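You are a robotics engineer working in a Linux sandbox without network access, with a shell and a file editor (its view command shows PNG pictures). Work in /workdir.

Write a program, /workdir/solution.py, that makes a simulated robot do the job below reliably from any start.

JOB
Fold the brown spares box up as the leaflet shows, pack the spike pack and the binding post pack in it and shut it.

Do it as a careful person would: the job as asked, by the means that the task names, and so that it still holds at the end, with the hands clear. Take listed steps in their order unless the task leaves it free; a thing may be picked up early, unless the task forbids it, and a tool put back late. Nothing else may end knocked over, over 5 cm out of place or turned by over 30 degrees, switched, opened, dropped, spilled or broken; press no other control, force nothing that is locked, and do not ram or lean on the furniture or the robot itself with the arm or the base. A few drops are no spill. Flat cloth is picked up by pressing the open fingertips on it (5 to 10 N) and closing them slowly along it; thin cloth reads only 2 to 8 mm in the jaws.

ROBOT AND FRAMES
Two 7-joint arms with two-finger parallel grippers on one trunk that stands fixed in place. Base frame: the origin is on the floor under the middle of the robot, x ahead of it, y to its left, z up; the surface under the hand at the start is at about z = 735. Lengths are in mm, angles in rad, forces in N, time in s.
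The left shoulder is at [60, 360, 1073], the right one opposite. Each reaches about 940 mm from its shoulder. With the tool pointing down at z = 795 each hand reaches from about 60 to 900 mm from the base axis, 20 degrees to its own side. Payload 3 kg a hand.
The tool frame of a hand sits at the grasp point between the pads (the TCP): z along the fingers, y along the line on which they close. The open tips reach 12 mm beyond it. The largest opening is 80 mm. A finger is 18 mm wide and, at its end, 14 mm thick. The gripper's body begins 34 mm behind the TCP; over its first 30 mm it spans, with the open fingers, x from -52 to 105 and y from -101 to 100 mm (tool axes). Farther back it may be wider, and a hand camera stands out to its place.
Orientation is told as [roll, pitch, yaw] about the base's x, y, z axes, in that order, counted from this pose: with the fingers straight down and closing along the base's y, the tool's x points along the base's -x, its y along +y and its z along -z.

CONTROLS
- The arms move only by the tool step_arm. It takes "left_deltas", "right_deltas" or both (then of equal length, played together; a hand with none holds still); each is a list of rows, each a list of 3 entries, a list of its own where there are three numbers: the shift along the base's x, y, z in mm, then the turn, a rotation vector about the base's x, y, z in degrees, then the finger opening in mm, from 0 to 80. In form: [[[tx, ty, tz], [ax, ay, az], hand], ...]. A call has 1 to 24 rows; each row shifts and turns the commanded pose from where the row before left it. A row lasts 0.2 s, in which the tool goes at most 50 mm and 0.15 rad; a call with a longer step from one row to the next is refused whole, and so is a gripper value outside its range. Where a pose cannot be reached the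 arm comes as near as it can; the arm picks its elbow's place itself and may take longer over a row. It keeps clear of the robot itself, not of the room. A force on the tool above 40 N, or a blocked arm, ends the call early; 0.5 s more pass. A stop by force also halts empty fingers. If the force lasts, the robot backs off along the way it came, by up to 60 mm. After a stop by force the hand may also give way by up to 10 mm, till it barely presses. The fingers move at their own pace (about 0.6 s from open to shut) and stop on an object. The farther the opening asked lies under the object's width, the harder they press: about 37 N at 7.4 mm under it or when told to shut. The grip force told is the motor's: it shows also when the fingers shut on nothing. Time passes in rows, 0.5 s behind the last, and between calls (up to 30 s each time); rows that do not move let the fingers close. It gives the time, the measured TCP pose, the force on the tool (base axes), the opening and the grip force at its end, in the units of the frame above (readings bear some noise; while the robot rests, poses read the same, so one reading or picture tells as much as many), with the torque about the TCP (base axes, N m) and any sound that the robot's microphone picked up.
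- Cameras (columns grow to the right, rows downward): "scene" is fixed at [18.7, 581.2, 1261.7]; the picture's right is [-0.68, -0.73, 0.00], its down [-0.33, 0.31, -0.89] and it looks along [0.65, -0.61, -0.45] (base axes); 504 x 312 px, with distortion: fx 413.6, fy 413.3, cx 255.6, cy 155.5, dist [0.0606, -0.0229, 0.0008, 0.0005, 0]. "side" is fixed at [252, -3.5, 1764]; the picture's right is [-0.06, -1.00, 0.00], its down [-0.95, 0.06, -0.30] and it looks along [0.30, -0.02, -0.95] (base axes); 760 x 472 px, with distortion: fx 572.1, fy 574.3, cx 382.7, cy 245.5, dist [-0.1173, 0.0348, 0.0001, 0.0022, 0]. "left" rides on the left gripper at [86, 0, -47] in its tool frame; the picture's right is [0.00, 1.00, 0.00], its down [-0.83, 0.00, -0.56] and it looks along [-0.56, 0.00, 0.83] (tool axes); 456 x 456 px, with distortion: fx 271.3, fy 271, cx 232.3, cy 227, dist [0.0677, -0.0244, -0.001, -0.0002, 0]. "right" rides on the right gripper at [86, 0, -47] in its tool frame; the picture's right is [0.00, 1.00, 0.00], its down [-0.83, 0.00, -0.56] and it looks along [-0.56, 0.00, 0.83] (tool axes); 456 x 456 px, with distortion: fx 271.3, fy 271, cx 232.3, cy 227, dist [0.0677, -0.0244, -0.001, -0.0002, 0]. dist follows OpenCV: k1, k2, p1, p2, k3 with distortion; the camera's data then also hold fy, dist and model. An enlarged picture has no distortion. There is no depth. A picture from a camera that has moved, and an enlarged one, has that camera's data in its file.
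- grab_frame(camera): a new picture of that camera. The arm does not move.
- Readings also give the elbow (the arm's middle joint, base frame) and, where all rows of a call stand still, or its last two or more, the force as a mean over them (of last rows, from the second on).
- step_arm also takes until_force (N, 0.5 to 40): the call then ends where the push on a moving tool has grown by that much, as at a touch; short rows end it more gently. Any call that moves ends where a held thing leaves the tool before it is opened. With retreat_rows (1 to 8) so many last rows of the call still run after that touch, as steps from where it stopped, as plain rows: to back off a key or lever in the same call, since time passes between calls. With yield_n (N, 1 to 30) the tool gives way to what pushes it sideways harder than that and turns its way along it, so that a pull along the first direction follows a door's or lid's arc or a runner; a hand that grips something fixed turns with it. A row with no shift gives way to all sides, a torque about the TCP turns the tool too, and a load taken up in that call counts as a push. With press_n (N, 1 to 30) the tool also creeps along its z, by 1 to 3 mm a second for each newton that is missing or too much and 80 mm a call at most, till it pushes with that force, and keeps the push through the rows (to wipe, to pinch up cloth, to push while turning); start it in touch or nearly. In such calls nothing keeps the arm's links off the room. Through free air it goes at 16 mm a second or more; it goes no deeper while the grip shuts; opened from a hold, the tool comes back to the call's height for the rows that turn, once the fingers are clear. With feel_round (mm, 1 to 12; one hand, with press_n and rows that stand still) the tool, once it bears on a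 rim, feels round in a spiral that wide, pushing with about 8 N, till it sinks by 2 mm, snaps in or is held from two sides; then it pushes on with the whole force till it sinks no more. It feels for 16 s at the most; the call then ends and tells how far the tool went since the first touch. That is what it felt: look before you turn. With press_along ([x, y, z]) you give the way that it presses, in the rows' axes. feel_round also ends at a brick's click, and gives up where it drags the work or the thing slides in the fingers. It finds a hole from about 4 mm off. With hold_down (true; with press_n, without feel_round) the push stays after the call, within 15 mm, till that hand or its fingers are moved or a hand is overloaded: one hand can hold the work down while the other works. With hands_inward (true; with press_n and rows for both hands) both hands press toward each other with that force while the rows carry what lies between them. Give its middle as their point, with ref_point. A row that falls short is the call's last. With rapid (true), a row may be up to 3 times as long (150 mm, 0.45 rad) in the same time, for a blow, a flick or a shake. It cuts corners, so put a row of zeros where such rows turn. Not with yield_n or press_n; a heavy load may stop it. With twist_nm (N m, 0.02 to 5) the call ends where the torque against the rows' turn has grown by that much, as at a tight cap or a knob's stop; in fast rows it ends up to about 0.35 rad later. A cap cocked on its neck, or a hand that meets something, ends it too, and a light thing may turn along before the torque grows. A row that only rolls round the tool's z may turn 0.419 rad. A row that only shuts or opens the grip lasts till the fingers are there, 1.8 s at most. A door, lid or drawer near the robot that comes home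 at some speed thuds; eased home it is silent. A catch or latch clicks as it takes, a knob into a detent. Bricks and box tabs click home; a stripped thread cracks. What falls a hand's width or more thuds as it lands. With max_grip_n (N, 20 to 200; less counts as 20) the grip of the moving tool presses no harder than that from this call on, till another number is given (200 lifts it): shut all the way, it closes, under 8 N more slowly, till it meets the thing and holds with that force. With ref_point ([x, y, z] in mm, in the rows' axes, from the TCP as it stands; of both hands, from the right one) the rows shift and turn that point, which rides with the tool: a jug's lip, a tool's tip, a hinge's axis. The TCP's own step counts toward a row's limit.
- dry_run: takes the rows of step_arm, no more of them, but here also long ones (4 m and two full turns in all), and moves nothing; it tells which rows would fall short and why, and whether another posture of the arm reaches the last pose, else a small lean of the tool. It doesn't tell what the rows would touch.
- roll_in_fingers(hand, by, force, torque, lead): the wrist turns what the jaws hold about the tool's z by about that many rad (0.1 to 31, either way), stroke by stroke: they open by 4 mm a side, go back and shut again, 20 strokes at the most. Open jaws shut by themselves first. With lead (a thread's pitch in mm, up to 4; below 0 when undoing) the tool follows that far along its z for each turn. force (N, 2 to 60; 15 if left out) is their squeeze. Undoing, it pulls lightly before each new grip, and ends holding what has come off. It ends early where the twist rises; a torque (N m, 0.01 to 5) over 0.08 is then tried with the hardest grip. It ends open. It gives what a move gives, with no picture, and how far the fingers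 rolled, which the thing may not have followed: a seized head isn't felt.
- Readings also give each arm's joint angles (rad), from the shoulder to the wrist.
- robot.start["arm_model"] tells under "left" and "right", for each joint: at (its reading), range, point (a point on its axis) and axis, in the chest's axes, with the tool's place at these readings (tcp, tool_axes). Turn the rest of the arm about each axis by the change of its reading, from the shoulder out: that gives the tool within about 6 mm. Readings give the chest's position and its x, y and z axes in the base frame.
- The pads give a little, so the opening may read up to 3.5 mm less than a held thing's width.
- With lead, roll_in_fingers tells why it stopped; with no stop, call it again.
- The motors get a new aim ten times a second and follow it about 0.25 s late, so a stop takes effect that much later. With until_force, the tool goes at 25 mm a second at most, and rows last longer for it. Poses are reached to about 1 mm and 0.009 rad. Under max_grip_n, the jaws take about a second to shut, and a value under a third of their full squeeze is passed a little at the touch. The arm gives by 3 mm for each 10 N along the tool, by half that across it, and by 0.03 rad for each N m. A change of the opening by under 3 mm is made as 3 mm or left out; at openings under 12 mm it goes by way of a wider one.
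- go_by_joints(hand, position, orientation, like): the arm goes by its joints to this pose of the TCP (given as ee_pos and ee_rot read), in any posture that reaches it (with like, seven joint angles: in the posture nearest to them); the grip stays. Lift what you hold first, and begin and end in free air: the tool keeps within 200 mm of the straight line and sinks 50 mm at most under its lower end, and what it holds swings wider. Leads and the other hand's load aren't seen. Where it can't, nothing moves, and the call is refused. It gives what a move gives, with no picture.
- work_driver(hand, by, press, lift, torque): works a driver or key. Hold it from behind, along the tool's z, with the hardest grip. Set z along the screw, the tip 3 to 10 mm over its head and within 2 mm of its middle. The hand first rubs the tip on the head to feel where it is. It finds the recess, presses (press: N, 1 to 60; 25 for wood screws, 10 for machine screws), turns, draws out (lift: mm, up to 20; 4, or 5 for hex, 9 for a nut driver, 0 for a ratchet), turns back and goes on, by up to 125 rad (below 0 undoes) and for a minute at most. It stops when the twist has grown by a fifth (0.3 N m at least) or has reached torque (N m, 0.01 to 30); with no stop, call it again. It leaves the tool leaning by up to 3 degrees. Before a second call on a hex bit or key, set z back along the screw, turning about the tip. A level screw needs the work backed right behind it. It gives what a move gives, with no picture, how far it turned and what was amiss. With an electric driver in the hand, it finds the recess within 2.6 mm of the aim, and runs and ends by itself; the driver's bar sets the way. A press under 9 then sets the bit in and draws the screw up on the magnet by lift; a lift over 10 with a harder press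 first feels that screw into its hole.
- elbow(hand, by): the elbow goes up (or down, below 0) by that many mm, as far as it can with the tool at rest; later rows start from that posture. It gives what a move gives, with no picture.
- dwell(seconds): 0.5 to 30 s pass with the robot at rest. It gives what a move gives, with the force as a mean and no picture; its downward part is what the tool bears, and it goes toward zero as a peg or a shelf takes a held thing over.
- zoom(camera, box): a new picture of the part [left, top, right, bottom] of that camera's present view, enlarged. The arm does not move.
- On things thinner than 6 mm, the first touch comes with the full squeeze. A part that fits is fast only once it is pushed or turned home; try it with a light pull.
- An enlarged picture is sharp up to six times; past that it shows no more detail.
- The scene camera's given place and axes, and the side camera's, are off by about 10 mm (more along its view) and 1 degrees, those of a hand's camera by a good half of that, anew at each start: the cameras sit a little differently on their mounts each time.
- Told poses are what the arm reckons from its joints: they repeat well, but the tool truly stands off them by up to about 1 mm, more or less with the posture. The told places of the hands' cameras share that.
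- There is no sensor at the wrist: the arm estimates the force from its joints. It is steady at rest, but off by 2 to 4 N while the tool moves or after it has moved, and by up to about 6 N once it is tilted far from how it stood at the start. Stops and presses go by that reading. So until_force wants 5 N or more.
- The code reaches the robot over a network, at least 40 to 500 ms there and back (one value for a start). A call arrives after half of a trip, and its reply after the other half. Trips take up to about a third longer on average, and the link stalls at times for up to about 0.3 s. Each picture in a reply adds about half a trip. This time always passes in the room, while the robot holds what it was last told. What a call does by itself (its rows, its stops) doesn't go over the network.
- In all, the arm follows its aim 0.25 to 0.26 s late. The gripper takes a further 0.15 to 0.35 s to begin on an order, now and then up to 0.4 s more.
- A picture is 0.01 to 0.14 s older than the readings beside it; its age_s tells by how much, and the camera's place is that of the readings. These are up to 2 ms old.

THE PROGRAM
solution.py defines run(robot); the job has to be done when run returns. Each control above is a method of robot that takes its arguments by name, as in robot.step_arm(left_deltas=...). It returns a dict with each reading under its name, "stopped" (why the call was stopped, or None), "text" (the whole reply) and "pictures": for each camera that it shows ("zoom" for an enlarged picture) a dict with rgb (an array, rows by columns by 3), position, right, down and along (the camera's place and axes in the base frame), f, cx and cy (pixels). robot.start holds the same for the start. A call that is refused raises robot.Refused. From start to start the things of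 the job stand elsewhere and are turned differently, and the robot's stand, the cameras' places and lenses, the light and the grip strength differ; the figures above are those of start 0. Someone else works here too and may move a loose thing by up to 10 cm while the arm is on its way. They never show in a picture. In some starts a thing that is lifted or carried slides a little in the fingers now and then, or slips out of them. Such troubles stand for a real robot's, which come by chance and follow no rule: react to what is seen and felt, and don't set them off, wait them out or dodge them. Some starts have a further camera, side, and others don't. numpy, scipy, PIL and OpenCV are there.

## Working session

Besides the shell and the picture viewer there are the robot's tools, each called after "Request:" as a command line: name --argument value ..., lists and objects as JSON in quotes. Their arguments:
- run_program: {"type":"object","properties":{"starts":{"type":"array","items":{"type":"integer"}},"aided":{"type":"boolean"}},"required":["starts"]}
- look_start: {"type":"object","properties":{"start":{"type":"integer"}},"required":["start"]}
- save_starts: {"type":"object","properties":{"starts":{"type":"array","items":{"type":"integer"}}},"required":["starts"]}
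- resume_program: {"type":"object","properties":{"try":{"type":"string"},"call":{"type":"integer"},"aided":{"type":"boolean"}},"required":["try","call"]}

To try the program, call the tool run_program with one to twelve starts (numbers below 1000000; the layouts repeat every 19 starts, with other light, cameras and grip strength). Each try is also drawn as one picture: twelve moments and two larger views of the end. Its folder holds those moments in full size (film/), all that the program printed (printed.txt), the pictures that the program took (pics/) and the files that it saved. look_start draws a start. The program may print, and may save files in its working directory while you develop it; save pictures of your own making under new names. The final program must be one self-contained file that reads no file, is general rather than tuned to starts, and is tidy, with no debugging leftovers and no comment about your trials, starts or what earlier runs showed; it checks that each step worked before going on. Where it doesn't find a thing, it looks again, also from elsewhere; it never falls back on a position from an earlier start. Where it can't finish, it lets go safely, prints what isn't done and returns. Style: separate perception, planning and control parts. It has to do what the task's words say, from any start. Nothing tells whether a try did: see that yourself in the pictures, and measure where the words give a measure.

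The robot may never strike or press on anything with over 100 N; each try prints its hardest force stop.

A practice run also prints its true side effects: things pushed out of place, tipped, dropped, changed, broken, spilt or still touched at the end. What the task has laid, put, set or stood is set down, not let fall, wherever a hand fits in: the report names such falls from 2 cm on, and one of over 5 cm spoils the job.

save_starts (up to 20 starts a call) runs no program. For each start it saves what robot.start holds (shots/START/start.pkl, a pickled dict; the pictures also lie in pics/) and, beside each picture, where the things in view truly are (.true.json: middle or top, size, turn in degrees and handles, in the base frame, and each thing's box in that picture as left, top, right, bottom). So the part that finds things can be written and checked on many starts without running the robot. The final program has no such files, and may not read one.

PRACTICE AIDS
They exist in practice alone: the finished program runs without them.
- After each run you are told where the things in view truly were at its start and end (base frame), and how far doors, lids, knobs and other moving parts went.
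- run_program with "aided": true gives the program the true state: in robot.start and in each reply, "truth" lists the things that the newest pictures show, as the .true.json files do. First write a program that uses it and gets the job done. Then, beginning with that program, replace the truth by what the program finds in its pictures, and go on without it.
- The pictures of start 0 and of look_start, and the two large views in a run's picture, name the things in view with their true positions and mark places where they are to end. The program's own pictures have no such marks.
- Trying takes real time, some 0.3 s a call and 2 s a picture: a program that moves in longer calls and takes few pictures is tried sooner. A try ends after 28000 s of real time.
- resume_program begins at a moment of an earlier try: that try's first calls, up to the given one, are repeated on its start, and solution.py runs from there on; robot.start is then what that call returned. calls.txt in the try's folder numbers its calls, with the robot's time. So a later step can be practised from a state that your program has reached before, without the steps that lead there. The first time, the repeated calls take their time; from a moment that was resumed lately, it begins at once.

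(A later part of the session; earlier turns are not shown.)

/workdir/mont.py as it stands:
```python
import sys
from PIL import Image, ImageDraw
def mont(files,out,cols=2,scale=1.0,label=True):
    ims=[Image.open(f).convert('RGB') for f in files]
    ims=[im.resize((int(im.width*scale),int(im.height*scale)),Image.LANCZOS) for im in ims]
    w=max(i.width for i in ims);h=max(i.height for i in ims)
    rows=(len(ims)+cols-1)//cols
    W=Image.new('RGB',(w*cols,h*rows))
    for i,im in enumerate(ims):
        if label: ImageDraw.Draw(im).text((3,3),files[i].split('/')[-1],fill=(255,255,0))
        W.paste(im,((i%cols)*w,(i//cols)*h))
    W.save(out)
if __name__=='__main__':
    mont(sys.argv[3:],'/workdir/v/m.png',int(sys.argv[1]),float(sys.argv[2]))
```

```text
truly, at the end (base frame, mm): brown spares box middle [541.0, -97.0, 736.0], turned 179.0 degrees; spike pack middle [574.0, -78.0, 749.0], turned -91.0 degrees; binding post pack middle [510.0, -129.0, 749.0], turned 89.0 degrees; brown spares box wall top middle [543.0, -14.0, 788.0], turned to 86.5 degrees (shut 90.0, open 0.0); brown spares box right side middle [450.0, -96.0, 762.0], turned to 89.7 degrees (shut 90.0, open 0.0); brown spares box right lid wing middle [457.0, -100.0, 764.0], turned to 96.3 degrees (shut 90.0, open 0.0); brown spares box front wall middle [543.0, -11.0, 762.0], turned to 89.4 degrees (shut 90.0, open 0.0); brown spares box inner wall middle [543.0, -18.0, 763.0], turned to 92.7 degrees (shut 90.0, open 0.0); brown spares box lid flap middle [543.0, -22.0, 760.0], turned to 85.1 degrees (shut 90.0, open 0.0); brown spares box lid middle [541.0, -104.0, 784.0], turned to 94.6 degrees (shut 90.0, open 0.0); brown spares box left front ear middle [605.0, -15.0, 762.0], turned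 to 89.6 degrees (shut 90.0, open 0.0); brown spares box right back ear middle [477.0, -180.0, 762.0], turned to 89.5 degrees (shut 90.0, open 0.0); brown spares box back wall middle [540.0, -185.0, 762.0], turned to 87.7 degrees (shut 90.0, open 0.0); brown spares box left lid wing middle [628.0, -104.0, 764.0], turned to 92.2 degrees (shut 90.0, open 0.0); brown spares box left side middle [633.0, -99.0, 762.0], turned to 89.9 degrees (shut 90.0, open 0.0); brown spares box left back ear middle [603.0, -182.0, 762.0], turned to 89.5 degrees (shut 90.0, open 0.0)
truly, parts that move: brown spares box left back ear turns from 90 (shut) to 0 (open) degrees: 0 at the start, -60.2 to 148.6 on the way, 89.5 at the end; brown spares box back wall turns from 90 (shut) to 0 (open) degrees: -0 at the start, -0.7 to 91.2 on the way, 87.7 at the end; brown spares box left side turns from 90 (shut) to 0 (open) degrees: 0 at the start, 0 to 157.2 on the way, 89.9 at the end; brown spares box left lid wing turns from 90 (shut) to 0 (open) degrees: 0 at the start, 0 to 163.1 on the way, 92.2 at the end; brown spares box lid turns from 90 (shut) to 0 (open) degrees: 0 at the start, -1.1 to 94.6 on the way, 94.6 at the end; brown spares box right back ear turns from 90 (shut) to 0 (open) degrees: 0 at the start, -72.2 to 152.6 on the way, 89.5 at the end; brown spares box inner wall turns from 90 (shut) to 0 (open) degrees: -0 at the start, -1.4 to 109.8 on the way, 92.7 at the end; brown spares box right side turns from 90 (shut) to 0 (open) degrees: 0 at the start, 0 to 160.5 on the way, 89.7 at the end
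folding the near wing: stopped in row 15 (right hand): the force on the tool passed its limit at 40 N (the readings are from after the stop); the commanded pose is now the measured one
The box is folded up, packed and shut.

start 511: the program ran to its end; ended at 912 s after 429 calls; force stops 0; side effects: none; picture: runs/092_start511/film.png
truly, at the start (base frame, mm): brown spares box middle [498.0, -147.0, 736.0], turned 175.0 degrees; spike pack middle [663.0, 117.0, 746.0], turned 39.0 degrees; brown spares box inside top [498.0, -149.0, 738.0], turned 175.0 degrees; binding post pack middle [524.0, 103.0, 746.0], turned -177.0 degrees; brown spares box inner wall middle [512.0, 21.0, 736.0], turned to -0.0 degrees (shut 90.0, open 0.0); brown spares box wall top middle [510.0, -7.0, 736.0], turned to -0.0 degrees (shut 90.0, open 0.0); brown spares box back wall middle [488.0, -259.0, 736.0], turned to -0.0 degrees (shut 90.0, open 0.0); brown spares box front wall middle [507.0, -36.0, 736.0], turned to -0.0 degrees (shut 90.0, open 0.0); brown spares box left back ear middle [605.0, -269.0, 736.0], turned to 0.0 degrees (shut 90.0, open 0.0); oak diffuser block middle [530.0, 395.0, 760.0], turned -85.0 degrees; brown spares box left front ear middle [624.0, -45.0, 736.0], turned to -0.0 degrees (shut 90.0, open 0.0); cherry diffuser block middle [655.0, 395.0, 775.0], turned -86.0 degrees; brown spares box lid middle [479.0, -366.0, 736.0], turned to 0.0 degrees (shut 90.0, open 0.0); brown spares box left lid wing middle [586.0, -378.0, 736.0], turned to 0.0 degrees (shut 90.0, open 0.0); brown spares box left side middle [615.0, -157.0, 736.0], turned to 0.0 degrees (shut 90.0, open 0.0); brown spares box right back ear middle [372.0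, -249.0, 736.0], turned to 0.0 degrees (shut 90.0, open 0.0)
truly, at the end (base frame, mm): brown spares box middle [544.0, -93.0, 736.0], turned 179.0 degrees; spike pack middle [576.0, -75.0, 749.0], turned -91.0 degrees; brown spares box inside top [544.0, -95.0, 738.0], turned 179.0 degrees; binding post pack middle [513.0, -125.0, 749.0], turned 89.0 degrees; brown spares box right front ear middle [483.0, -9.0, 762.0], turned to 89.6 degrees (shut 90.0, open 0.0); brown spares box wall top middle [545.0, -10.0, 788.0], turned to 86.7 degrees (shut 90.0, open 0.0); brown spares box right side middle [453.0, -92.0, 762.0], turned to 90.0 degrees (shut 90.0, open 0.0); brown spares box right lid wing middle [457.0, -96.0, 764.0], turned to 88.1 degrees (shut 90.0, open 0.0); brown spares box front wall middle [545.0, -6.0, 762.0], turned to 89.4 degrees (shut 90.0, open 0.0); brown spares box inner wall middle [545.0, -13.0, 763.0], turned to 92.5 degrees (shut 90.0, open 0.0); brown spares box lid flap middle [545.0, -18.0, 760.0], turned to 85.1 degrees (shut 90.0, open 0.0); brown spares box lid middle [544.0, -100.0, 784.0], turned to 94.6 degrees (shut 90.0, open 0.0); brown spares box left front ear middle [608.0, -10.0, 762.0], turned to 89.6 degrees (shut 90.0, open 0.0); brown spares box right back ear middle [480.0, -176.0, 762.0], turned to 89.5 degrees (shut 90.0, open 0.0); brown spares box back wall middle [543.0, -181.0, 762.0], turned to 87.7 degrees (shut 90.0, open 0.0); brown spares box left lid wing middle [632.0, -99.0, 764.0], turned to 88.7 degrees (shut 90.0, open 0.0)
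truly, parts that move: brown spares box inner wall turns from 90 (shut) to 0 (open) degrees: -0 at the start, -0.4 to 109.6 on the way, 92.5 at the end; brown spares box wall top turns from 90 (shut) to 0 (open) degrees: -0 at the start, -0.3 to 98.3 on the way, 86.7 at the end; brown spares box back wall turns from 90 (shut) to 0 (open) degrees: -0 at the start, -1 to 91.2 on the way, 87.7 at the end; brown spares box front wall turns from 90 (shut) to 0 (open) degrees: -0 at the start, -0.1 to 90.6 on the way, 89.4 at the end; brown spares box left back ear turns from 90 (shut) to 0 (open) degrees: 0 at the start, -61.3 to 150.9 on the way, 89.5 at the end; brown spares box left front ear turns from 90 (shut) to 0 (open) degrees: -0 at the start, -61 to 143.5 on the way, 89.6 at the end; brown spares box lid turns from 90 (shut) to 0 (open) degrees: 0 at the start, -1.1 to 94.6 on the way, 94.6 at the end; brown spares box left lid wing turns from 90 (shut) to 0 (open) degrees: 0 at the start, 0 to 160.4 on the way, 88.7 at the end
packing the binding post pack: the binding post pack is not in the fingers
The box is folded up, packed and shut.
```

View /workdir/runs/092_start510/film.png

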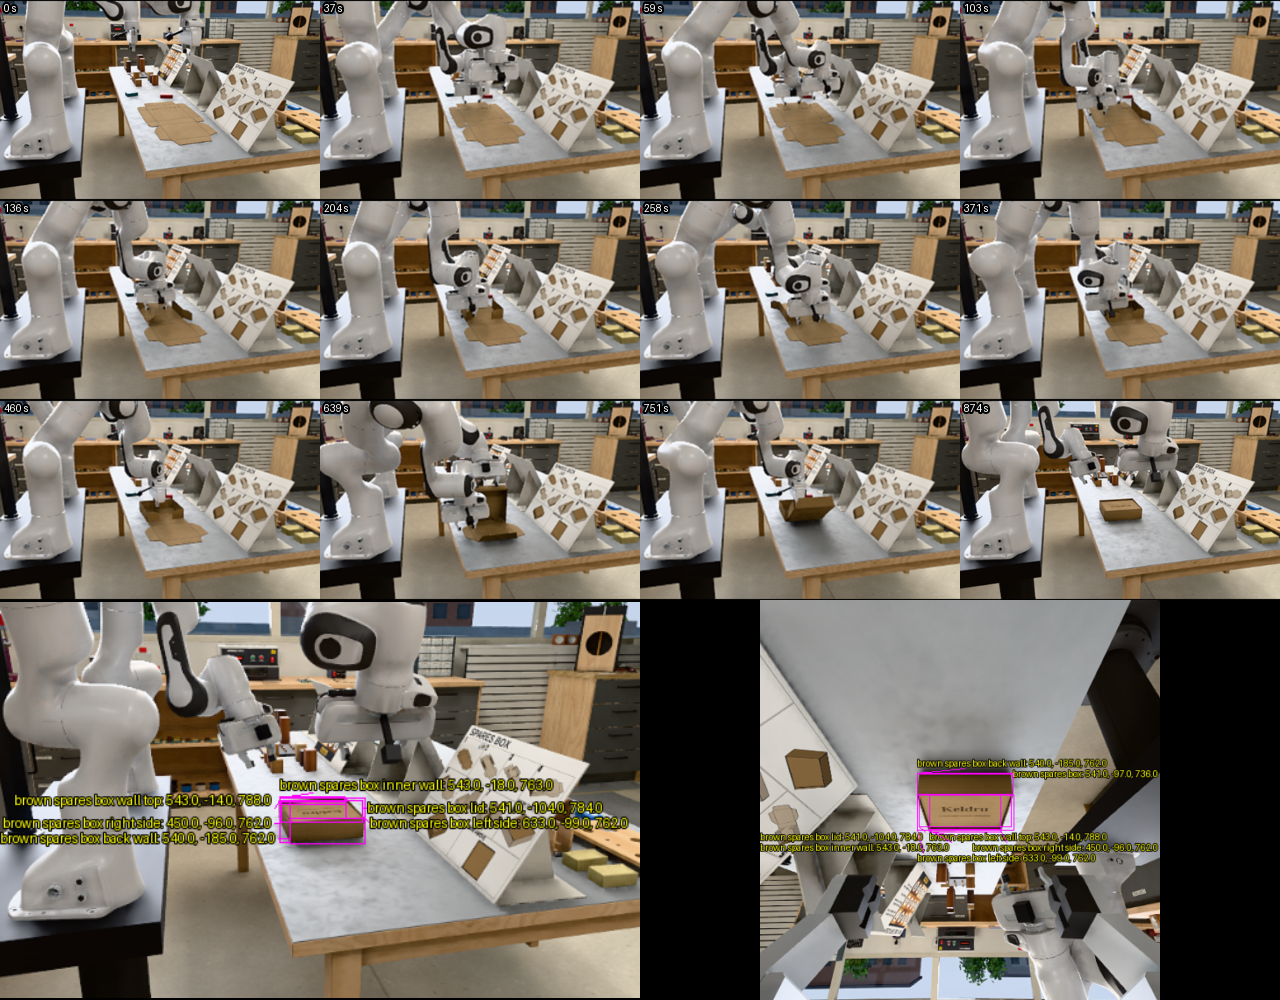

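```bash
cd /workdir; ls v | head -60; ls runs/092_start510 runs/092_start510/film
```

```text
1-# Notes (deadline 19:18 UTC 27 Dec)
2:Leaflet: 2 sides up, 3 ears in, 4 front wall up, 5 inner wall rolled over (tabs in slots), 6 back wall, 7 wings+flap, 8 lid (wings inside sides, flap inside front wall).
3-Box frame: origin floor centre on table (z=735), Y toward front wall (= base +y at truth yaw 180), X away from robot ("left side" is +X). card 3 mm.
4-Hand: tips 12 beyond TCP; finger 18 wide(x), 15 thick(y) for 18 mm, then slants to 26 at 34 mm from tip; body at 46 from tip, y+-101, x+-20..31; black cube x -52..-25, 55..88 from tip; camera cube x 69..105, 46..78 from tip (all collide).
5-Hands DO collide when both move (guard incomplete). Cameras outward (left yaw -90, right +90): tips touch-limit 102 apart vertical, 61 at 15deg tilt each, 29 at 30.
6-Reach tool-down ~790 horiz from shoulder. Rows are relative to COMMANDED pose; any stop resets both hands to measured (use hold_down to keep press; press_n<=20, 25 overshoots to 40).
--
--
54-runs 078/079 (exp): lifts to 13deg never slip; full lifts slip ~1/3 whatever the grip; constant grip -> no 40N stops; after rest>=3 the 2nd try works. Far creases wrist_give 0.6.
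55:ORDER CHANGE (leaflet 6 before 7; spike pack first): src_080_oldorder = fallback. New: right tips tray 90deg onto BW (stand_tray), left presses on top (STANDING_HOLD), flap+wings as before, right sets tray down.
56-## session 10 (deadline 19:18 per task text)
57-080: near wing push at Y=-265 spun the standing box (5-6 N) -> wings pushed at Y=-212. BW rests 37 after set-down.
58-run 081 (resume 114): new order works to the end (one 40N stop left hand in lid raise, cause unknown). lg.py RUN a b [drop] = short log
59-run 082 (aided, new order; 191,194-197,199,201,204-208): 8/12. fails: 194,195 flap (near-robot layouts), 191 far wing, 206 shut (flap 18); 205 forearm on other arm
bf.txt
bf2.txt
col.py
keep.py
l0.png
l1.png
l2.png
l3.png
l4.png
m.png
side0.png
side12.png
side18.png
side6.png
t0.py
runs/092_start510:
calls.txt
film
film.png
pics
printed.txt
solution.py

runs/092_start510/film:
00_0s.png
01_37s.png
02_59s.png
03_103s.png
04_136s.png
05_204s.png
06_258s.png
07_371s.png
08_460s.png
09_639s.png
10_751s.png
11_874s.png
```

```bash
cd /workdir/runs/092_start511; cat printed.txt; wc -l calls.txt; sed -n '335,400p' calls.txt | cut -c1-170; ls pics | tail -24 | paste - - - - - -
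```

```text
packing the binding post pack: the binding post pack is not in the fingers
The box is folded up, packed and shut.
429 calls.txt
335 746.2 s go_by_joints
336 747.2 s step_arm
337 752.7 s step_arm
338 755.0 s step_arm
339 757.4 s step_arm
340 759.7 s step_arm
341 761.9 s step_arm
342 765.8 s step_arm
343 768.9 s step_arm
344 769.1 s grab_frame
345 772.0 s step_arm
346 772.2 s grab_frame
347 773.6 s step_arm
348 773.8 s grab_frame
349 775.1 s step_arm
350 777.0 s step_arm
351 780.2 s step_arm
352 781.9 s step_arm
353 785.1 s step_arm
354 786.6 s step_arm
355 788.9 s step_arm
356 790.8 s step_arm
357 792.4 s step_arm
358 793.3 s step_arm
359 794.9 s step_arm
360 795.2 s grab_frame
361 798.6 s step_arm
362 798.9 s grab_frame
363 800.2 s step_arm
364 800.4 s grab_frame
365 801.9 s step_arm
366 804.0 s step_arm
367 807.0 s step_arm
368 808.6 s step_arm
369 810.2 s step_arm
370 812.6 s step_arm
371 813.5 s step_arm
372 814.5 s step_arm
373 816.8 s step_arm
374 817.7 s step_arm
375 818.7 s step_arm
376 819.6 s step_arm
377 822.8 s step_arm
378 823.0 s grab_frame
379 824.6 s step_arm
380 827.8 s step_arm
381 828.0 s grab_frame
382 829.9 s step_arm
383 830.2 s grab_frame
384 831.5 s step_arm
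385 831.7 s grab_frame
386 833.0 s step_arm
387 835.2 s step_arm
388 838.1 s step_arm
389 839.8 s step_arm
390 843.0 s step_arm
391 844.5 s step_arm
392 846.2 s step_arm
393 848.0 s step_arm
394 849.5 s step_arm
395 850.5 s step_arm
396 852.6 s step_arm
397 852.8 s grab_frame
398 855.4 s step_arm
399 855.6 s grab_frame
400 857.8 s step_arm
411_left.json	411_left.png	413_left.json	413_left.png	416_left.json	416_left.png
430_left.json	430_left.png	433_left.json	433_left.png	435_left.json	435_left.png
437_left.json	437_left.png	450_left.json	450_left.png	452_left.json	452_left.png
461_left.json	461_left.png	464_left.json	464_left.png	481_left.json	481_left.png
```

```bash
cd /workdir; P=runs/092_start511/pics; python3 mont.py 3 0.9 $P/411_left.png $P/413_left.png $P/416_left.png $P/430_left.png $P/433_left.png $P/450_left.png; cat mont.py | tail -3
```

```text
    W.save(out)
if __name__=='__main__':
    mont(sys.argv[3:],'/workdir/v/m.png',int(sys.argv[1]),float(sys.argv[2]))
```

View /workdir/v/m.png

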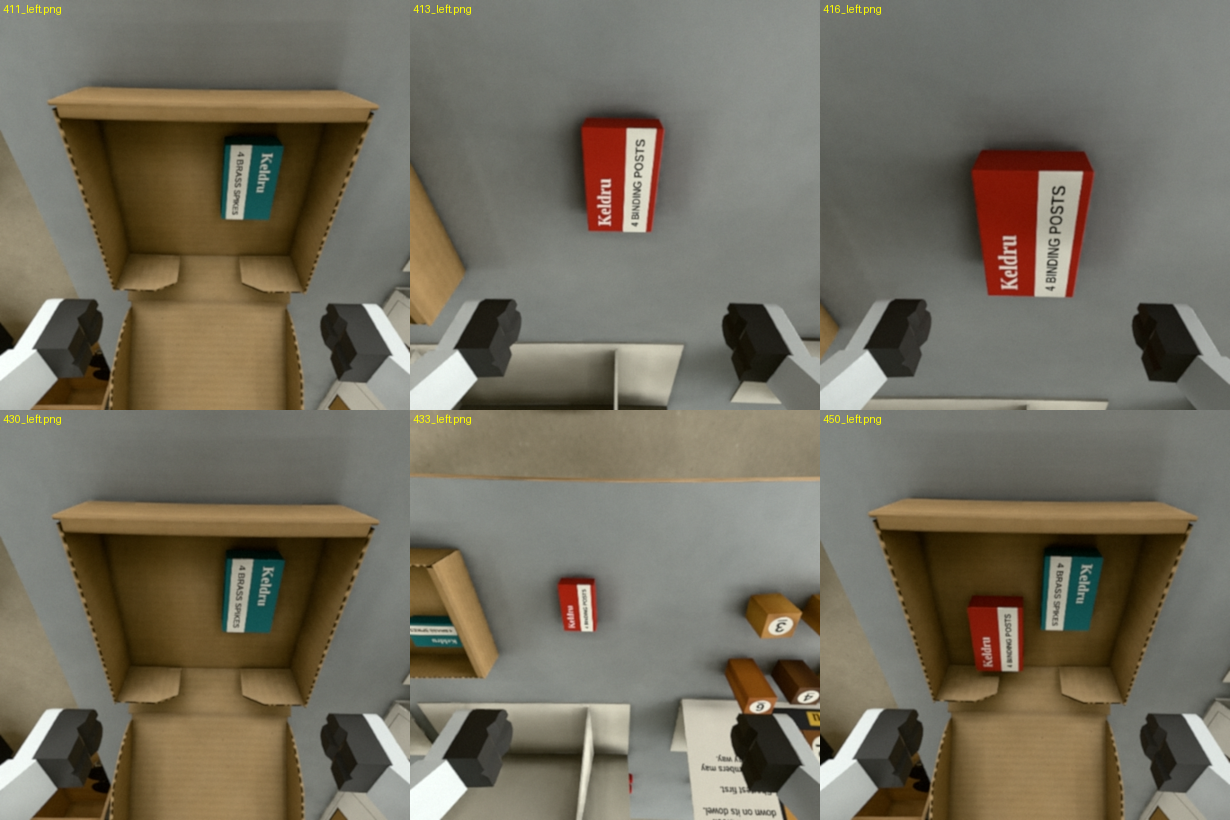

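Request:
run_program --starts '[512,513,514,515,516,517,518,522,526,532,535,537]' --aided false

```text
start 512: the program ran to its end; ended at 857 s after 413 calls; force stops 1, the hardest at 40 N; side effects: none; picture: runs/093_start512/film.png
truly, at the start (base frame, mm): brown spares box middle [682.0, -202.0, 736.0], turned -176.0 degrees; spike pack middle [712.0, 129.0, 746.0], turned 34.0 degrees; brown spares box inside top [682.0, -204.0, 738.0], turned -176.0 degrees; binding post pack middle [576.0, 70.0, 746.0], turned -38.0 degrees; brown spares box right side middle [565.0, -210.0, 736.0], turned to 0.0 degrees (shut 90.0, open 0.0); brown spares box right back ear middle [572.0, -321.0, 736.0], turned to 0.0 degrees (shut 90.0, open 0.0); oak diffuser block middle [630.0, 345.0, 760.0], turned -85.0 degrees; brown spares box right front ear middle [557.0, -98.0, 736.0], turned to -0.0 degrees (shut 90.0, open 0.0); oak diffuser block middle [630.0, 425.0, 780.0], turned -90.0 degrees; cherry diffuser block middle [755.0, 345.0, 775.0], turned -86.0 degrees; brown spares box back wall middle [689.0, -314.0, 736.0], turned to -0.0 degrees (shut 90.0, open 0.0); brown spares box right lid wing middle [589.0, -431.0, 736.0], turned to 0.0 degrees (shut 90.0, open 0.0); brown spares box front wall middle [674.0, -90.0, 736.0], turned to -0.0 degrees (shut 90.0, open 0.0); brown spares box inner wall middle [670.0, -33.0, 736.0], turned to -0.0 degrees (shut 90.0, open 0.0); brown spares box wall top middle [672.0, -61.0, 736.0], turned to -0.0 degrees (shut 90.0, open 0.0); walnut diffuser block middle [755.0, 425.0, 765.0], turned -89.0 degrees
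truly, at the end (base frame, mm): brown spares box middle [582.0, -57.0, 736.0], turned 179.0 degrees; spike pack middle [614.0, -37.0, 749.0], turned -91.0 degrees; brown spares box inside top [582.0, -59.0, 738.0], turned 179.0 degrees; binding post pack middle [551.0, -88.0, 749.0], turned -91.0 degrees; brown spares box wall top middle [584.0, 27.0, 788.0], turned to 86.3 degrees (shut 90.0, open 0.0); brown spares box right side middle [491.0, -55.0, 762.0], turned to 90.0 degrees (shut 90.0, open 0.0); brown spares box right lid wing middle [497.0, -59.0, 764.0], turned to 95.5 degrees (shut 90.0, open 0.0); brown spares box front wall middle [584.0, 30.0, 762.0], turned to 89.4 degrees (shut 90.0, open 0.0); brown spares box inner wall middle [584.0, 23.0, 763.0], turned to 92.9 degrees (shut 90.0, open 0.0); brown spares box lid flap middle [584.0, 18.0, 760.0], turned to 85.1 degrees (shut 90.0, open 0.0); brown spares box lid middle [582.0, -64.0, 784.0], turned to 94.6 degrees (shut 90.0, open 0.0); brown spares box left front ear middle [646.0, 25.0, 762.0], turned to 89.6 degrees (shut 90.0, open 0.0); brown spares box right back ear middle [517.0, -139.0, 762.0], turned to 89.5 degrees (shut 90.0, open 0.0); brown spares box back wall middle [580.0, -145.0, 762.0], turned to 87.7 degrees (shut 90.0, open 0.0); brown spares box left lid wing middle [668.0, -63.0, 764.0], turned to 94.1 degrees (shut 90.0, open 0.0); brown spares box left side middle [674.0, -59.0, 762.0], turned to 89.9 degrees (shut 90.0, open 0.0)
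truly, parts that move: brown spares box right side turns from 90 (shut) to 0 (open) degrees: 0 at the start, -0.3 to 159.8 on the way, 90 at the end; brown spares box right back ear turns from 90 (shut) to 0 (open) degrees: 0 at the start, -70.1 to 151.6 on the way, 89.5 at the end; brown spares box right front ear turns from 90 (shut) to 0 (open) degrees: -0 at the start, -69.7 to 142.7 on the way, 89.6 at the end; brown spares box back wall turns from 90 (shut) to 0 (open) degrees: -0 at the start, -0.6 to 91.3 on the way, 87.7 at the end; brown spares box right lid wing turns from 90 (shut) to 0 (open) degrees: 0 at the start, 0 to 164.7 on the way, 95.5 at the end; brown spares box front wall turns from 90 (shut) to 0 (open) degrees: -0 at the start, -0.1 to 90.8 on the way, 89.4 at the end; brown spares box inner wall turns from 90 (shut) to 0 (open) degrees: -0 at the start, -1.4 to 109.7 on the way, 92.9 at the end; brown spares box wall top turns from 90 (shut) to 0 (open) degrees: -0 at the start, -0.4 to 98.4 on the way, 86.3 at the end
folding the flap: stopped in row 5 (left hand): the force on the tool passed its limit at 40 N (the readings are from after the stop); the commanded pose is now the measured one
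The box is folded up, packed and shut.

start 513: the program ran to its end; ended at 824 s after 366 calls; force stops 0; side effects: none; picture: runs/093_start513/film.png
truly, at the start (base frame, mm): brown spares box middle [650.0, -81.0, 736.0], turned 177.0 degrees; spike pack middle [758.0, 241.0, 746.0], turned 121.0 degrees; brown spares box inside top [650.0, -83.0, 738.0], turned 177.0 degrees; binding post pack middle [526.0, 225.0, 746.0], turned 145.0 degrees; brown spares box back wall middle [643.0, -193.0, 736.0], turned to -0.0 degrees (shut 90.0, open 0.0); brown spares box lid middle [637.0, -300.0, 736.0], turned to 0.0 degrees (shut 90.0, open 0.0); brown spares box right lid wing middle [530.0, -297.0, 736.0], turned to 0.0 degrees (shut 90.0, open 0.0); brown spares box right back ear middle [526.0, -186.0, 736.0], turned to 0.0 degrees (shut 90.0, open 0.0); brown spares box left lid wing middle [743.0, -310.0, 736.0], turned to 0.0 degrees (shut 90.0, open 0.0); brown spares box left back ear middle [760.0, -200.0, 736.0], turned to 0.0 degrees (shut 90.0, open 0.0); brown spares box lid flap middle [630.0, -402.0, 736.0], turned to 0.0 degrees (shut 90.0, open 0.0); leaflet middle [885.0, -306.0, 868.0], turned -94.0 degrees; brown spares box right side middle [533.0, -74.0, 736.0], turned to 0.0 degrees (shut 90.0, open 0.0); brown spares box left side middle [767.0, -88.0, 736.0], turned to 0.0 degrees (shut 90.0, open 0.0); brown spares box right front ear middle [540.0, 38.0, 736.0], turned to -0.0 degrees (shut 90.0, open 0.0); brown spares box inner wall middle [660.0, 88.0, 736.0], turned to -0.0 degrees (shut 90.0, open 0.0)
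truly, at the end (base frame, mm): brown spares box middle [591.0, -52.0, 736.0], turned 179.0 degrees; spike pack middle [621.0, -34.0, 749.0], turned 89.0 degrees; brown spares box inside top [591.0, -54.0, 738.0], turned 179.0 degrees; binding post pack middle [559.0, -84.0, 749.0], turned 89.0 degrees; brown spares box right front ear middle [531.0, 33.0, 762.0], turned to 89.6 degrees (shut 90.0, open 0.0); brown spares box wall top middle [593.0, 32.0, 788.0], turned to 86.6 degrees (shut 90.0, open 0.0); brown spares box right side middle [499.0, -50.0, 762.0], turned to 90.1 degrees (shut 90.0, open 0.0); brown spares box right lid wing middle [504.0, -54.0, 765.0], turned to 90.2 degrees (shut 90.0, open 0.0); brown spares box front wall middle [593.0, 35.0, 762.0], turned to 89.4 degrees (shut 90.0, open 0.0); brown spares box inner wall middle [593.0, 28.0, 763.0], turned to 92.6 degrees (shut 90.0, open 0.0); brown spares box lid flap middle [593.0, 23.0, 761.0], turned to 85.4 degrees (shut 90.0, open 0.0); brown spares box lid middle [591.0, -59.0, 785.0], turned to 94.3 degrees (shut 90.0, open 0.0); brown spares box left front ear middle [655.0, 30.0, 762.0], turned to 89.6 degrees (shut 90.0, open 0.0); brown spares box right back ear middle [526.0, -134.0, 762.0], turned to 89.5 degrees (shut 90.0, open 0.0); brown spares box back wall middle [589.0, -140.0, 762.0], turned to 87.7 degrees (shut 90.0, open 0.0); brown spares box left lid wing middle [676.0, -58.0, 765.0], turned to 94.7 degrees (shut 90.0, open 0.0)
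truly, parts that move: brown spares box back wall turns from 90 (shut) to 0 (open) degrees: -0 at the start, -0.6 to 91.2 on the way, 87.7 at the end; brown spares box lid turns from 90 (shut) to 0 (open) degrees: 0 at the start, -1.2 to 94.3 on the way, 94.3 at the end; brown spares box right lid wing turns from 90 (shut) to 0 (open) degrees: 0 at the start, 0 to 163.9 on the way, 90.2 at the end; brown spares box right back ear turns from 90 (shut) to 0 (open) degrees: 0 at the start, -68.4 to 148.8 on the way, 89.5 at the end; brown spares box left lid wing turns from 90 (shut) to 0 (open) degrees: 0 at the start, 0 to 163.9 on the way, 94.7 at the end; brown spares box left back ear turns from 90 (shut) to 0 (open) degrees: 0 at the start, -48 to 151.3 on the way, 89.5 at the end; brown spares box lid flap turns from 90 (shut) to 0 (open) degrees: 0 at the start, 0 to 112.6 on the way, 85.4 at the end; brown spares box right side turns from 90 (shut) to 0 (open) degrees: 0 at the start, 0 to 159.3 on the way, 90.1 at the end
The box is folded up, packed and shut.

start 514: the program ran to its end; ended at 829 s after 405 calls; force stops 0; side effects: none; picture: runs/093_start514/film.png
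truly, at the start (base frame, mm): brown spares box middle [686.0, -162.0, 736.0], turned 163.0 degrees; spike pack middle [844.0, 124.0, 746.0], turned -135.0 degrees; brown spares box inside top [685.0, -163.0, 738.0], turned 163.0 degrees; binding post pack middle [633.0, 112.0, 746.0], turned 3.0 degrees; brown spares box right lid wing middle [517.0, -343.0, 736.0], turned to 0.0 degrees (shut 90.0, open 0.0); brown spares box right back ear middle [541.0, -234.0, 736.0], turned to 0.0 degrees (shut 90.0, open 0.0); brown spares box lid middle [620.0, -371.0, 736.0], turned to 0.0 degrees (shut 90.0, open 0.0); brown spares box back wall middle [652.0, -269.0, 736.0], turned to -0.0 degrees (shut 90.0, open 0.0); brown spares box right side middle [574.0, -127.0, 736.0], turned to 0.0 degrees (shut 90.0, open 0.0); brown spares box lid flap middle [590.0, -469.0, 736.0], turned to 0.0 degrees (shut 90.0, open 0.0); brown spares box left lid wing middle [721.0, -406.0, 736.0], turned to 0.0 degrees (shut 90.0, open 0.0); brown spares box left back ear middle [764.0, -303.0, 736.0], turned to 0.0 degrees (shut 90.0, open 0.0); oak diffuser block middle [680.0, 395.0, 760.0], turned -85.0 degrees; brown spares box right front ear middle [607.0, -20.0, 736.0], turned to -0.0 degrees (shut 90.0, open 0.0); brown spares box left side middle [797.0, -197.0, 736.0], turned to 0.0 degrees (shut 90.0, open 0.0); oak diffuser block middle [680.0, 475.0, 780.0], turned -90.0 degrees
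truly, at the end (base frame, mm): brown spares box middle [638.0, -3.0, 736.0], turned 179.0 degrees; spike pack middle [668.0, 16.0, 749.0], turned 89.0 degrees; brown spares box inside top [638.0, -4.0, 738.0], turned 179.0 degrees; binding post pack middle [605.0, -35.0, 749.0], turned -90.0 degrees; brown spares box right front ear middle [576.0, 81.0, 762.0], turned to 89.6 degrees (shut 90.0, open 0.0); brown spares box wall top middle [638.0, 81.0, 788.0], turned to 85.7 degrees (shut 90.0, open 0.0); brown spares box right side middle [546.0, -2.0, 762.0], turned to 90.1 degrees (shut 90.0, open 0.0); brown spares box right lid wing middle [552.0, -6.0, 764.0], turned to 94.7 degrees (shut 90.0, open 0.0); brown spares box front wall middle [638.0, 84.0, 762.0], turned to 89.5 degrees (shut 90.0, open 0.0); brown spares box inner wall middle [638.0, 77.0, 763.0], turned to 93.5 degrees (shut 90.0, open 0.0); brown spares box lid flap middle [638.0, 72.0, 760.0], turned to 85.1 degrees (shut 90.0, open 0.0); brown spares box lid middle [638.0, -10.0, 784.0], turned to 94.6 degrees (shut 90.0, open 0.0); brown spares box left front ear middle [700.0, 80.0, 762.0], turned to 89.6 degrees (shut 90.0, open 0.0); brown spares box back wall middle [637.0, -90.0, 762.0], turned to 87.7 degrees (shut 90.0, open 0.0); brown spares box left lid wing middle [722.0, -8.0, 764.0], turned to 96.0 degrees (shut 90.0, open 0.0); brown spares box left side middle [729.0, -4.0, 762.0], turned to 90.2 degrees (shut 90.0, open 0.0)
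truly, parts that move: brown spares box right lid wing turns from 90 (shut) to 0 (open) degrees: 0 at the start, 0 to 162.9 on the way, 94.7 at the end; brown spares box right back ear turns from 90 (shut) to 0 (open) degrees: 0 at the start, -69.7 to 148.4 on the way, 89.5 at the end; brown spares box lid turns from 90 (shut) to 0 (open) degrees: 0 at the start, -1.1 to 94.6 on the way, 94.6 at the end; brown spares box back wall turns from 90 (shut) to 0 (open) degrees: -0 at the start, -0.7 to 91.2 on the way, 87.7 at the end; brown spares box right side turns from 90 (shut) to 0 (open) degrees: 0 at the start, -0.1 to 159.7 on the way, 90.1 at the end; brown spares box lid flap turns from 90 (shut) to 0 (open) degrees: 0 at the start, 0 to 112.9 on the way, 85.1 at the end; brown spares box left lid wing turns from 90 (shut) to 0 (open) degrees: 0 at the start, 0 to 164.2 on the way, 96 at the end; brown spares box left back ear turns from 90 (shut) to 0 (open) degrees: 0 at the start, -61.7 to 149.7 on the way, 89.5 at the end
The box is folded up, packed and shut.

start 515: the program ran to its end; ended at 959 s after 430 calls; force stops 1, the hardest at 40 N; side effects: none; picture: runs/093_start515/film.png
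truly, at the start (base frame, mm): brown spares box middle [517.0, -8.0, 736.0], turned 140.0 degrees; spike pack middle [630.0, 215.0, 746.0], turned -90.0 degrees; brown spares box inside top [516.0, -10.0, 738.0], turned 140.0 degrees; binding post pack middle [467.0, 288.0, 746.0], turned -109.0 degrees; brown spares box left side middle [607.0, -83.0, 736.0], turned to -0.0 degrees (shut 90.0, open 0.0); brown spares box left back ear middle [535.0, -169.0, 736.0], turned to 0.0 degrees (shut 90.0, open 0.0); oak diffuser block middle [530.0, 495.0, 760.0], turned -85.0 degrees; brown spares box back wall middle [445.0, -95.0, 736.0], turned to -0.0 degrees (shut 90.0, open 0.0); cherry diffuser block middle [655.0, 495.0, 775.0], turned -86.0 degrees; brown spares box left front ear middle [679.0, 4.0, 736.0], turned to -0.0 degrees (shut 90.0, open 0.0); oak diffuser block middle [530.0, 575.0, 780.0], turned -90.0 degrees; brown spares box left lid wing middle [457.0, -248.0, 736.0], turned to 0.0 degrees (shut 90.0, open 0.0); brown spares box front wall middle [588.0, 78.0, 736.0], turned to -0.0 degrees (shut 90.0, open 0.0); brown spares box lid middle [377.0, -177.0, 736.0], turned to -0.0 degrees (shut 90.0, open 0.0); brown spares box right front ear middle [498.0, 153.0, 736.0], turned to -0.0 degrees (shut 90.0, open 0.0); brown spares box wall top middle [607.0, 100.0, 736.0], turned to -0.0 degrees (shut 90.0, open 0.0)
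truly, at the end (base frame, mm): brown spares box middle [543.0, 6.0, 736.0], turned 178.0 degrees; spike pack middle [574.0, 24.0, 749.0], turned -92.0 degrees; brown spares box inside top [543.0, 4.0, 738.0], turned 178.0 degrees; binding post pack middle [510.0, -25.0, 749.0], turned -91.0 degrees; brown spares box right front ear middle [483.0, 91.0, 762.0], turned to 89.6 degrees (shut 90.0, open 0.0); brown spares box wall top middle [545.0, 89.0, 788.0], turned to 87.1 degrees (shut 90.0, open 0.0); brown spares box right side middle [451.0, 8.0, 762.0], turned to 89.8 degrees (shut 90.0, open 0.0); brown spares box right lid wing middle [455.0, 3.0, 764.0], turned to 90.0 degrees (shut 90.0, open 0.0); brown spares box front wall middle [545.0, 92.0, 762.0], turned to 89.4 degrees (shut 90.0, open 0.0); brown spares box inner wall middle [545.0, 85.0, 763.0], turned to 92.1 degrees (shut 90.0, open 0.0); brown spares box lid flap middle [545.0, 81.0, 760.0], turned to 85.1 degrees (shut 90.0, open 0.0); brown spares box lid middle [542.0, -2.0, 784.0], turned to 94.6 degrees (shut 90.0, open 0.0); brown spares box left front ear middle [607.0, 87.0, 762.0], turned to 89.6 degrees (shut 90.0, open 0.0); brown spares box right back ear middle [477.0, -76.0, 762.0], turned to 89.5 degrees (shut 90.0, open 0.0); brown spares box back wall middle [540.0, -82.0, 762.0], turned to 87.7 degrees (shut 90.0, open 0.0); brown spares box left lid wing middle [628.0, -1.0, 764.0], turned to 95.0 degrees (shut 90.0, open 0.0)
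truly, parts that move: brown spares box left side turns from 90 (shut) to 0 (open) degrees: -0 at the start, -0 to 157.4 on the way, 89.9 at the end; brown spares box left back ear turns from 90 (shut) to 0 (open) degrees: 0 at the start, -61 to 153 on the way, 89.5 at the end; brown spares box back wall turns from 90 (shut) to 0 (open) degrees: -0 at the start, -0.9 to 91.2 on the way, 87.7 at the end; brown spares box left front ear turns from 90 (shut) to 0 (open) degrees: -0 at the start, -60.7 to 143.6 on the way, 89.6 at the end; brown spares box left lid wing turns from 90 (shut) to 0 (open) degrees: 0 at the start, 0 to 162.9 on the way, 95 at the end; brown spares box front wall turns from 90 (shut) to 0 (open) degrees: -0 at the start, -0.4 to 90.6 on the way, 89.4 at the end; brown spares box lid turns from 90 (shut) to 0 (open) degrees: -0 at the start, -1.1 to 94.6 on the way, 94.6 at the end; brown spares box right front ear turns from 90 (shut) to 0 (open) degrees: -0 at the start, -68.3 to 144.9 on the way, 89.6 at the end
laying out: stopped in row 4 (right hand): the force on the tool passed its limit at 40 N (the readings are from after the stop); the commanded pose is now the measured one
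packing the spike pack: the spike pack is not in the fingers
The box is folded up, packed and shut.

start 516: the program ran to its end; ended at 760 s after 367 calls; force stops 0; side effects: none; picture: runs/093_start516/film.png
truly, at the start (base frame, mm): brown spares box middle [588.0, -169.0, 736.0], turned -178.0 degrees; spike pack middle [704.0, 99.0, 746.0], turned -17.0 degrees; brown spares box inside top [588.0, -170.0, 738.0], turned -178.0 degrees; binding post pack middle [493.0, 144.0, 746.0], turned 16.0 degrees; brown spares box back wall middle [593.0, -281.0, 736.0], turned to -0.0 degrees (shut 90.0, open 0.0); cherry diffuser block middle [655.0, 445.0, 775.0], turned -86.0 degrees; brown spares box lid middle [597.0, -388.0, 736.0], turned to 0.0 degrees (shut 90.0, open 0.0); brown spares box right back ear middle [476.0, -285.0, 736.0], turned to 0.0 degrees (shut 90.0, open 0.0); oak diffuser block middle [530.0, 445.0, 760.0], turned -85.0 degrees; brown spares box right lid wing middle [490.0, -395.0, 736.0], turned to 0.0 degrees (shut 90.0, open 0.0); brown spares box left back ear middle [710.0, -276.0, 736.0], turned to 0.0 degrees (shut 90.0, open 0.0); brown spares box left lid wing middle [704.0, -387.0, 736.0], turned to 0.0 degrees (shut 90.0, open 0.0); brown spares box right side middle [471.0, -173.0, 736.0], turned to 0.0 degrees (shut 90.0, open 0.0); leaflet middle [827.0, -409.0, 868.0], turned -95.0 degrees; brown spares box left side middle [705.0, -164.0, 736.0], turned to 0.0 degrees (shut 90.0, open 0.0); brown spares box lid flap middle [601.0, -490.0, 736.0], turned to 0.0 degrees (shut 90.0, open 0.0)
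truly, at the end (base frame, mm): brown spares box middle [542.0, -95.0, 736.0], turned 179.0 degrees; spike pack middle [574.0, -76.0, 749.0], turned -92.0 degrees; brown spares box inside top [542.0, -97.0, 738.0], turned 179.0 degrees; binding post pack middle [511.0, -126.0, 749.0], turned -91.0 degrees; brown spares box right front ear middle [482.0, -11.0, 762.0], turned to 89.6 degrees (shut 90.0, open 0.0); brown spares box wall top middle [544.0, -12.0, 788.0], turned to 86.9 degrees (shut 90.0, open 0.0); brown spares box right side middle [451.0, -93.0, 762.0], turned to 90.1 degrees (shut 90.0, open 0.0); brown spares box right lid wing middle [454.0, -98.0, 764.0], turned to 88.1 degrees (shut 90.0, open 0.0); brown spares box front wall middle [544.0, -8.0, 762.0], turned to 89.4 degrees (shut 90.0, open 0.0); brown spares box inner wall middle [544.0, -16.0, 763.0], turned to 92.3 degrees (shut 90.0, open 0.0); brown spares box lid flap middle [544.0, -20.0, 760.0], turned to 85.2 degrees (shut 90.0, open 0.0); brown spares box lid middle [542.0, -102.0, 784.0], turned to 94.6 degrees (shut 90.0, open 0.0); brown spares box left front ear middle [606.0, -13.0, 762.0], turned to 89.6 degrees (shut 90.0, open 0.0); brown spares box right back ear middle [477.0, -177.0, 762.0], turned to 89.5 degrees (shut 90.0, open 0.0); brown spares box back wall middle [540.0, -183.0, 762.0], turned to 87.7 degrees (shut 90.0, open 0.0); brown spares box left lid wing middle [627.0, -102.0, 764.0], turned to 94.6 degrees (shut 90.0, open 0.0)
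truly, parts that move: brown spares box back wall turns from 90 (shut) to 0 (open) degrees: -0 at the start, -0.4 to 91.2 on the way, 87.7 at the end; brown spares box lid turns from 90 (shut) to 0 (open) degrees: 0 at the start, -1.3 to 94.6 on the way, 94.6 at the end; brown spares box right back ear turns from 90 (shut) to 0 (open) degrees: 0 at the start, -70 to 149.7 on the way, 89.5 at the end; brown spares box right lid wing turns from 90 (shut) to 0 (open) degrees: 0 at the start, 0 to 162.2 on the way, 88.1 at the end; brown spares box left back ear turns from 90 (shut) to 0 (open) degrees: 0 at the start, -51.6 to 148.4 on the way, 89.5 at the end; brown spares box left lid wing turns from 90 (shut) to 0 (open) degrees: 0 at the start, 0 to 163.4 on the way, 94.6 at the end; brown spares box right side turns from 90 (shut) to 0 (open) degrees: 0 at the start, 0 to 159.8 on the way, 90.1 at the end; brown spares box left side turns from 90 (shut) to 0 (open) degrees: 0 at the start, 0 to 154.6 on the way, 90.1 at the end
The box is folded up, packed and shut.

start 517: the program ran to its end; ended at 866 s after 406 calls; force stops 1, the hardest at 40 N; side effects: none; picture: runs/093_start517/film.png
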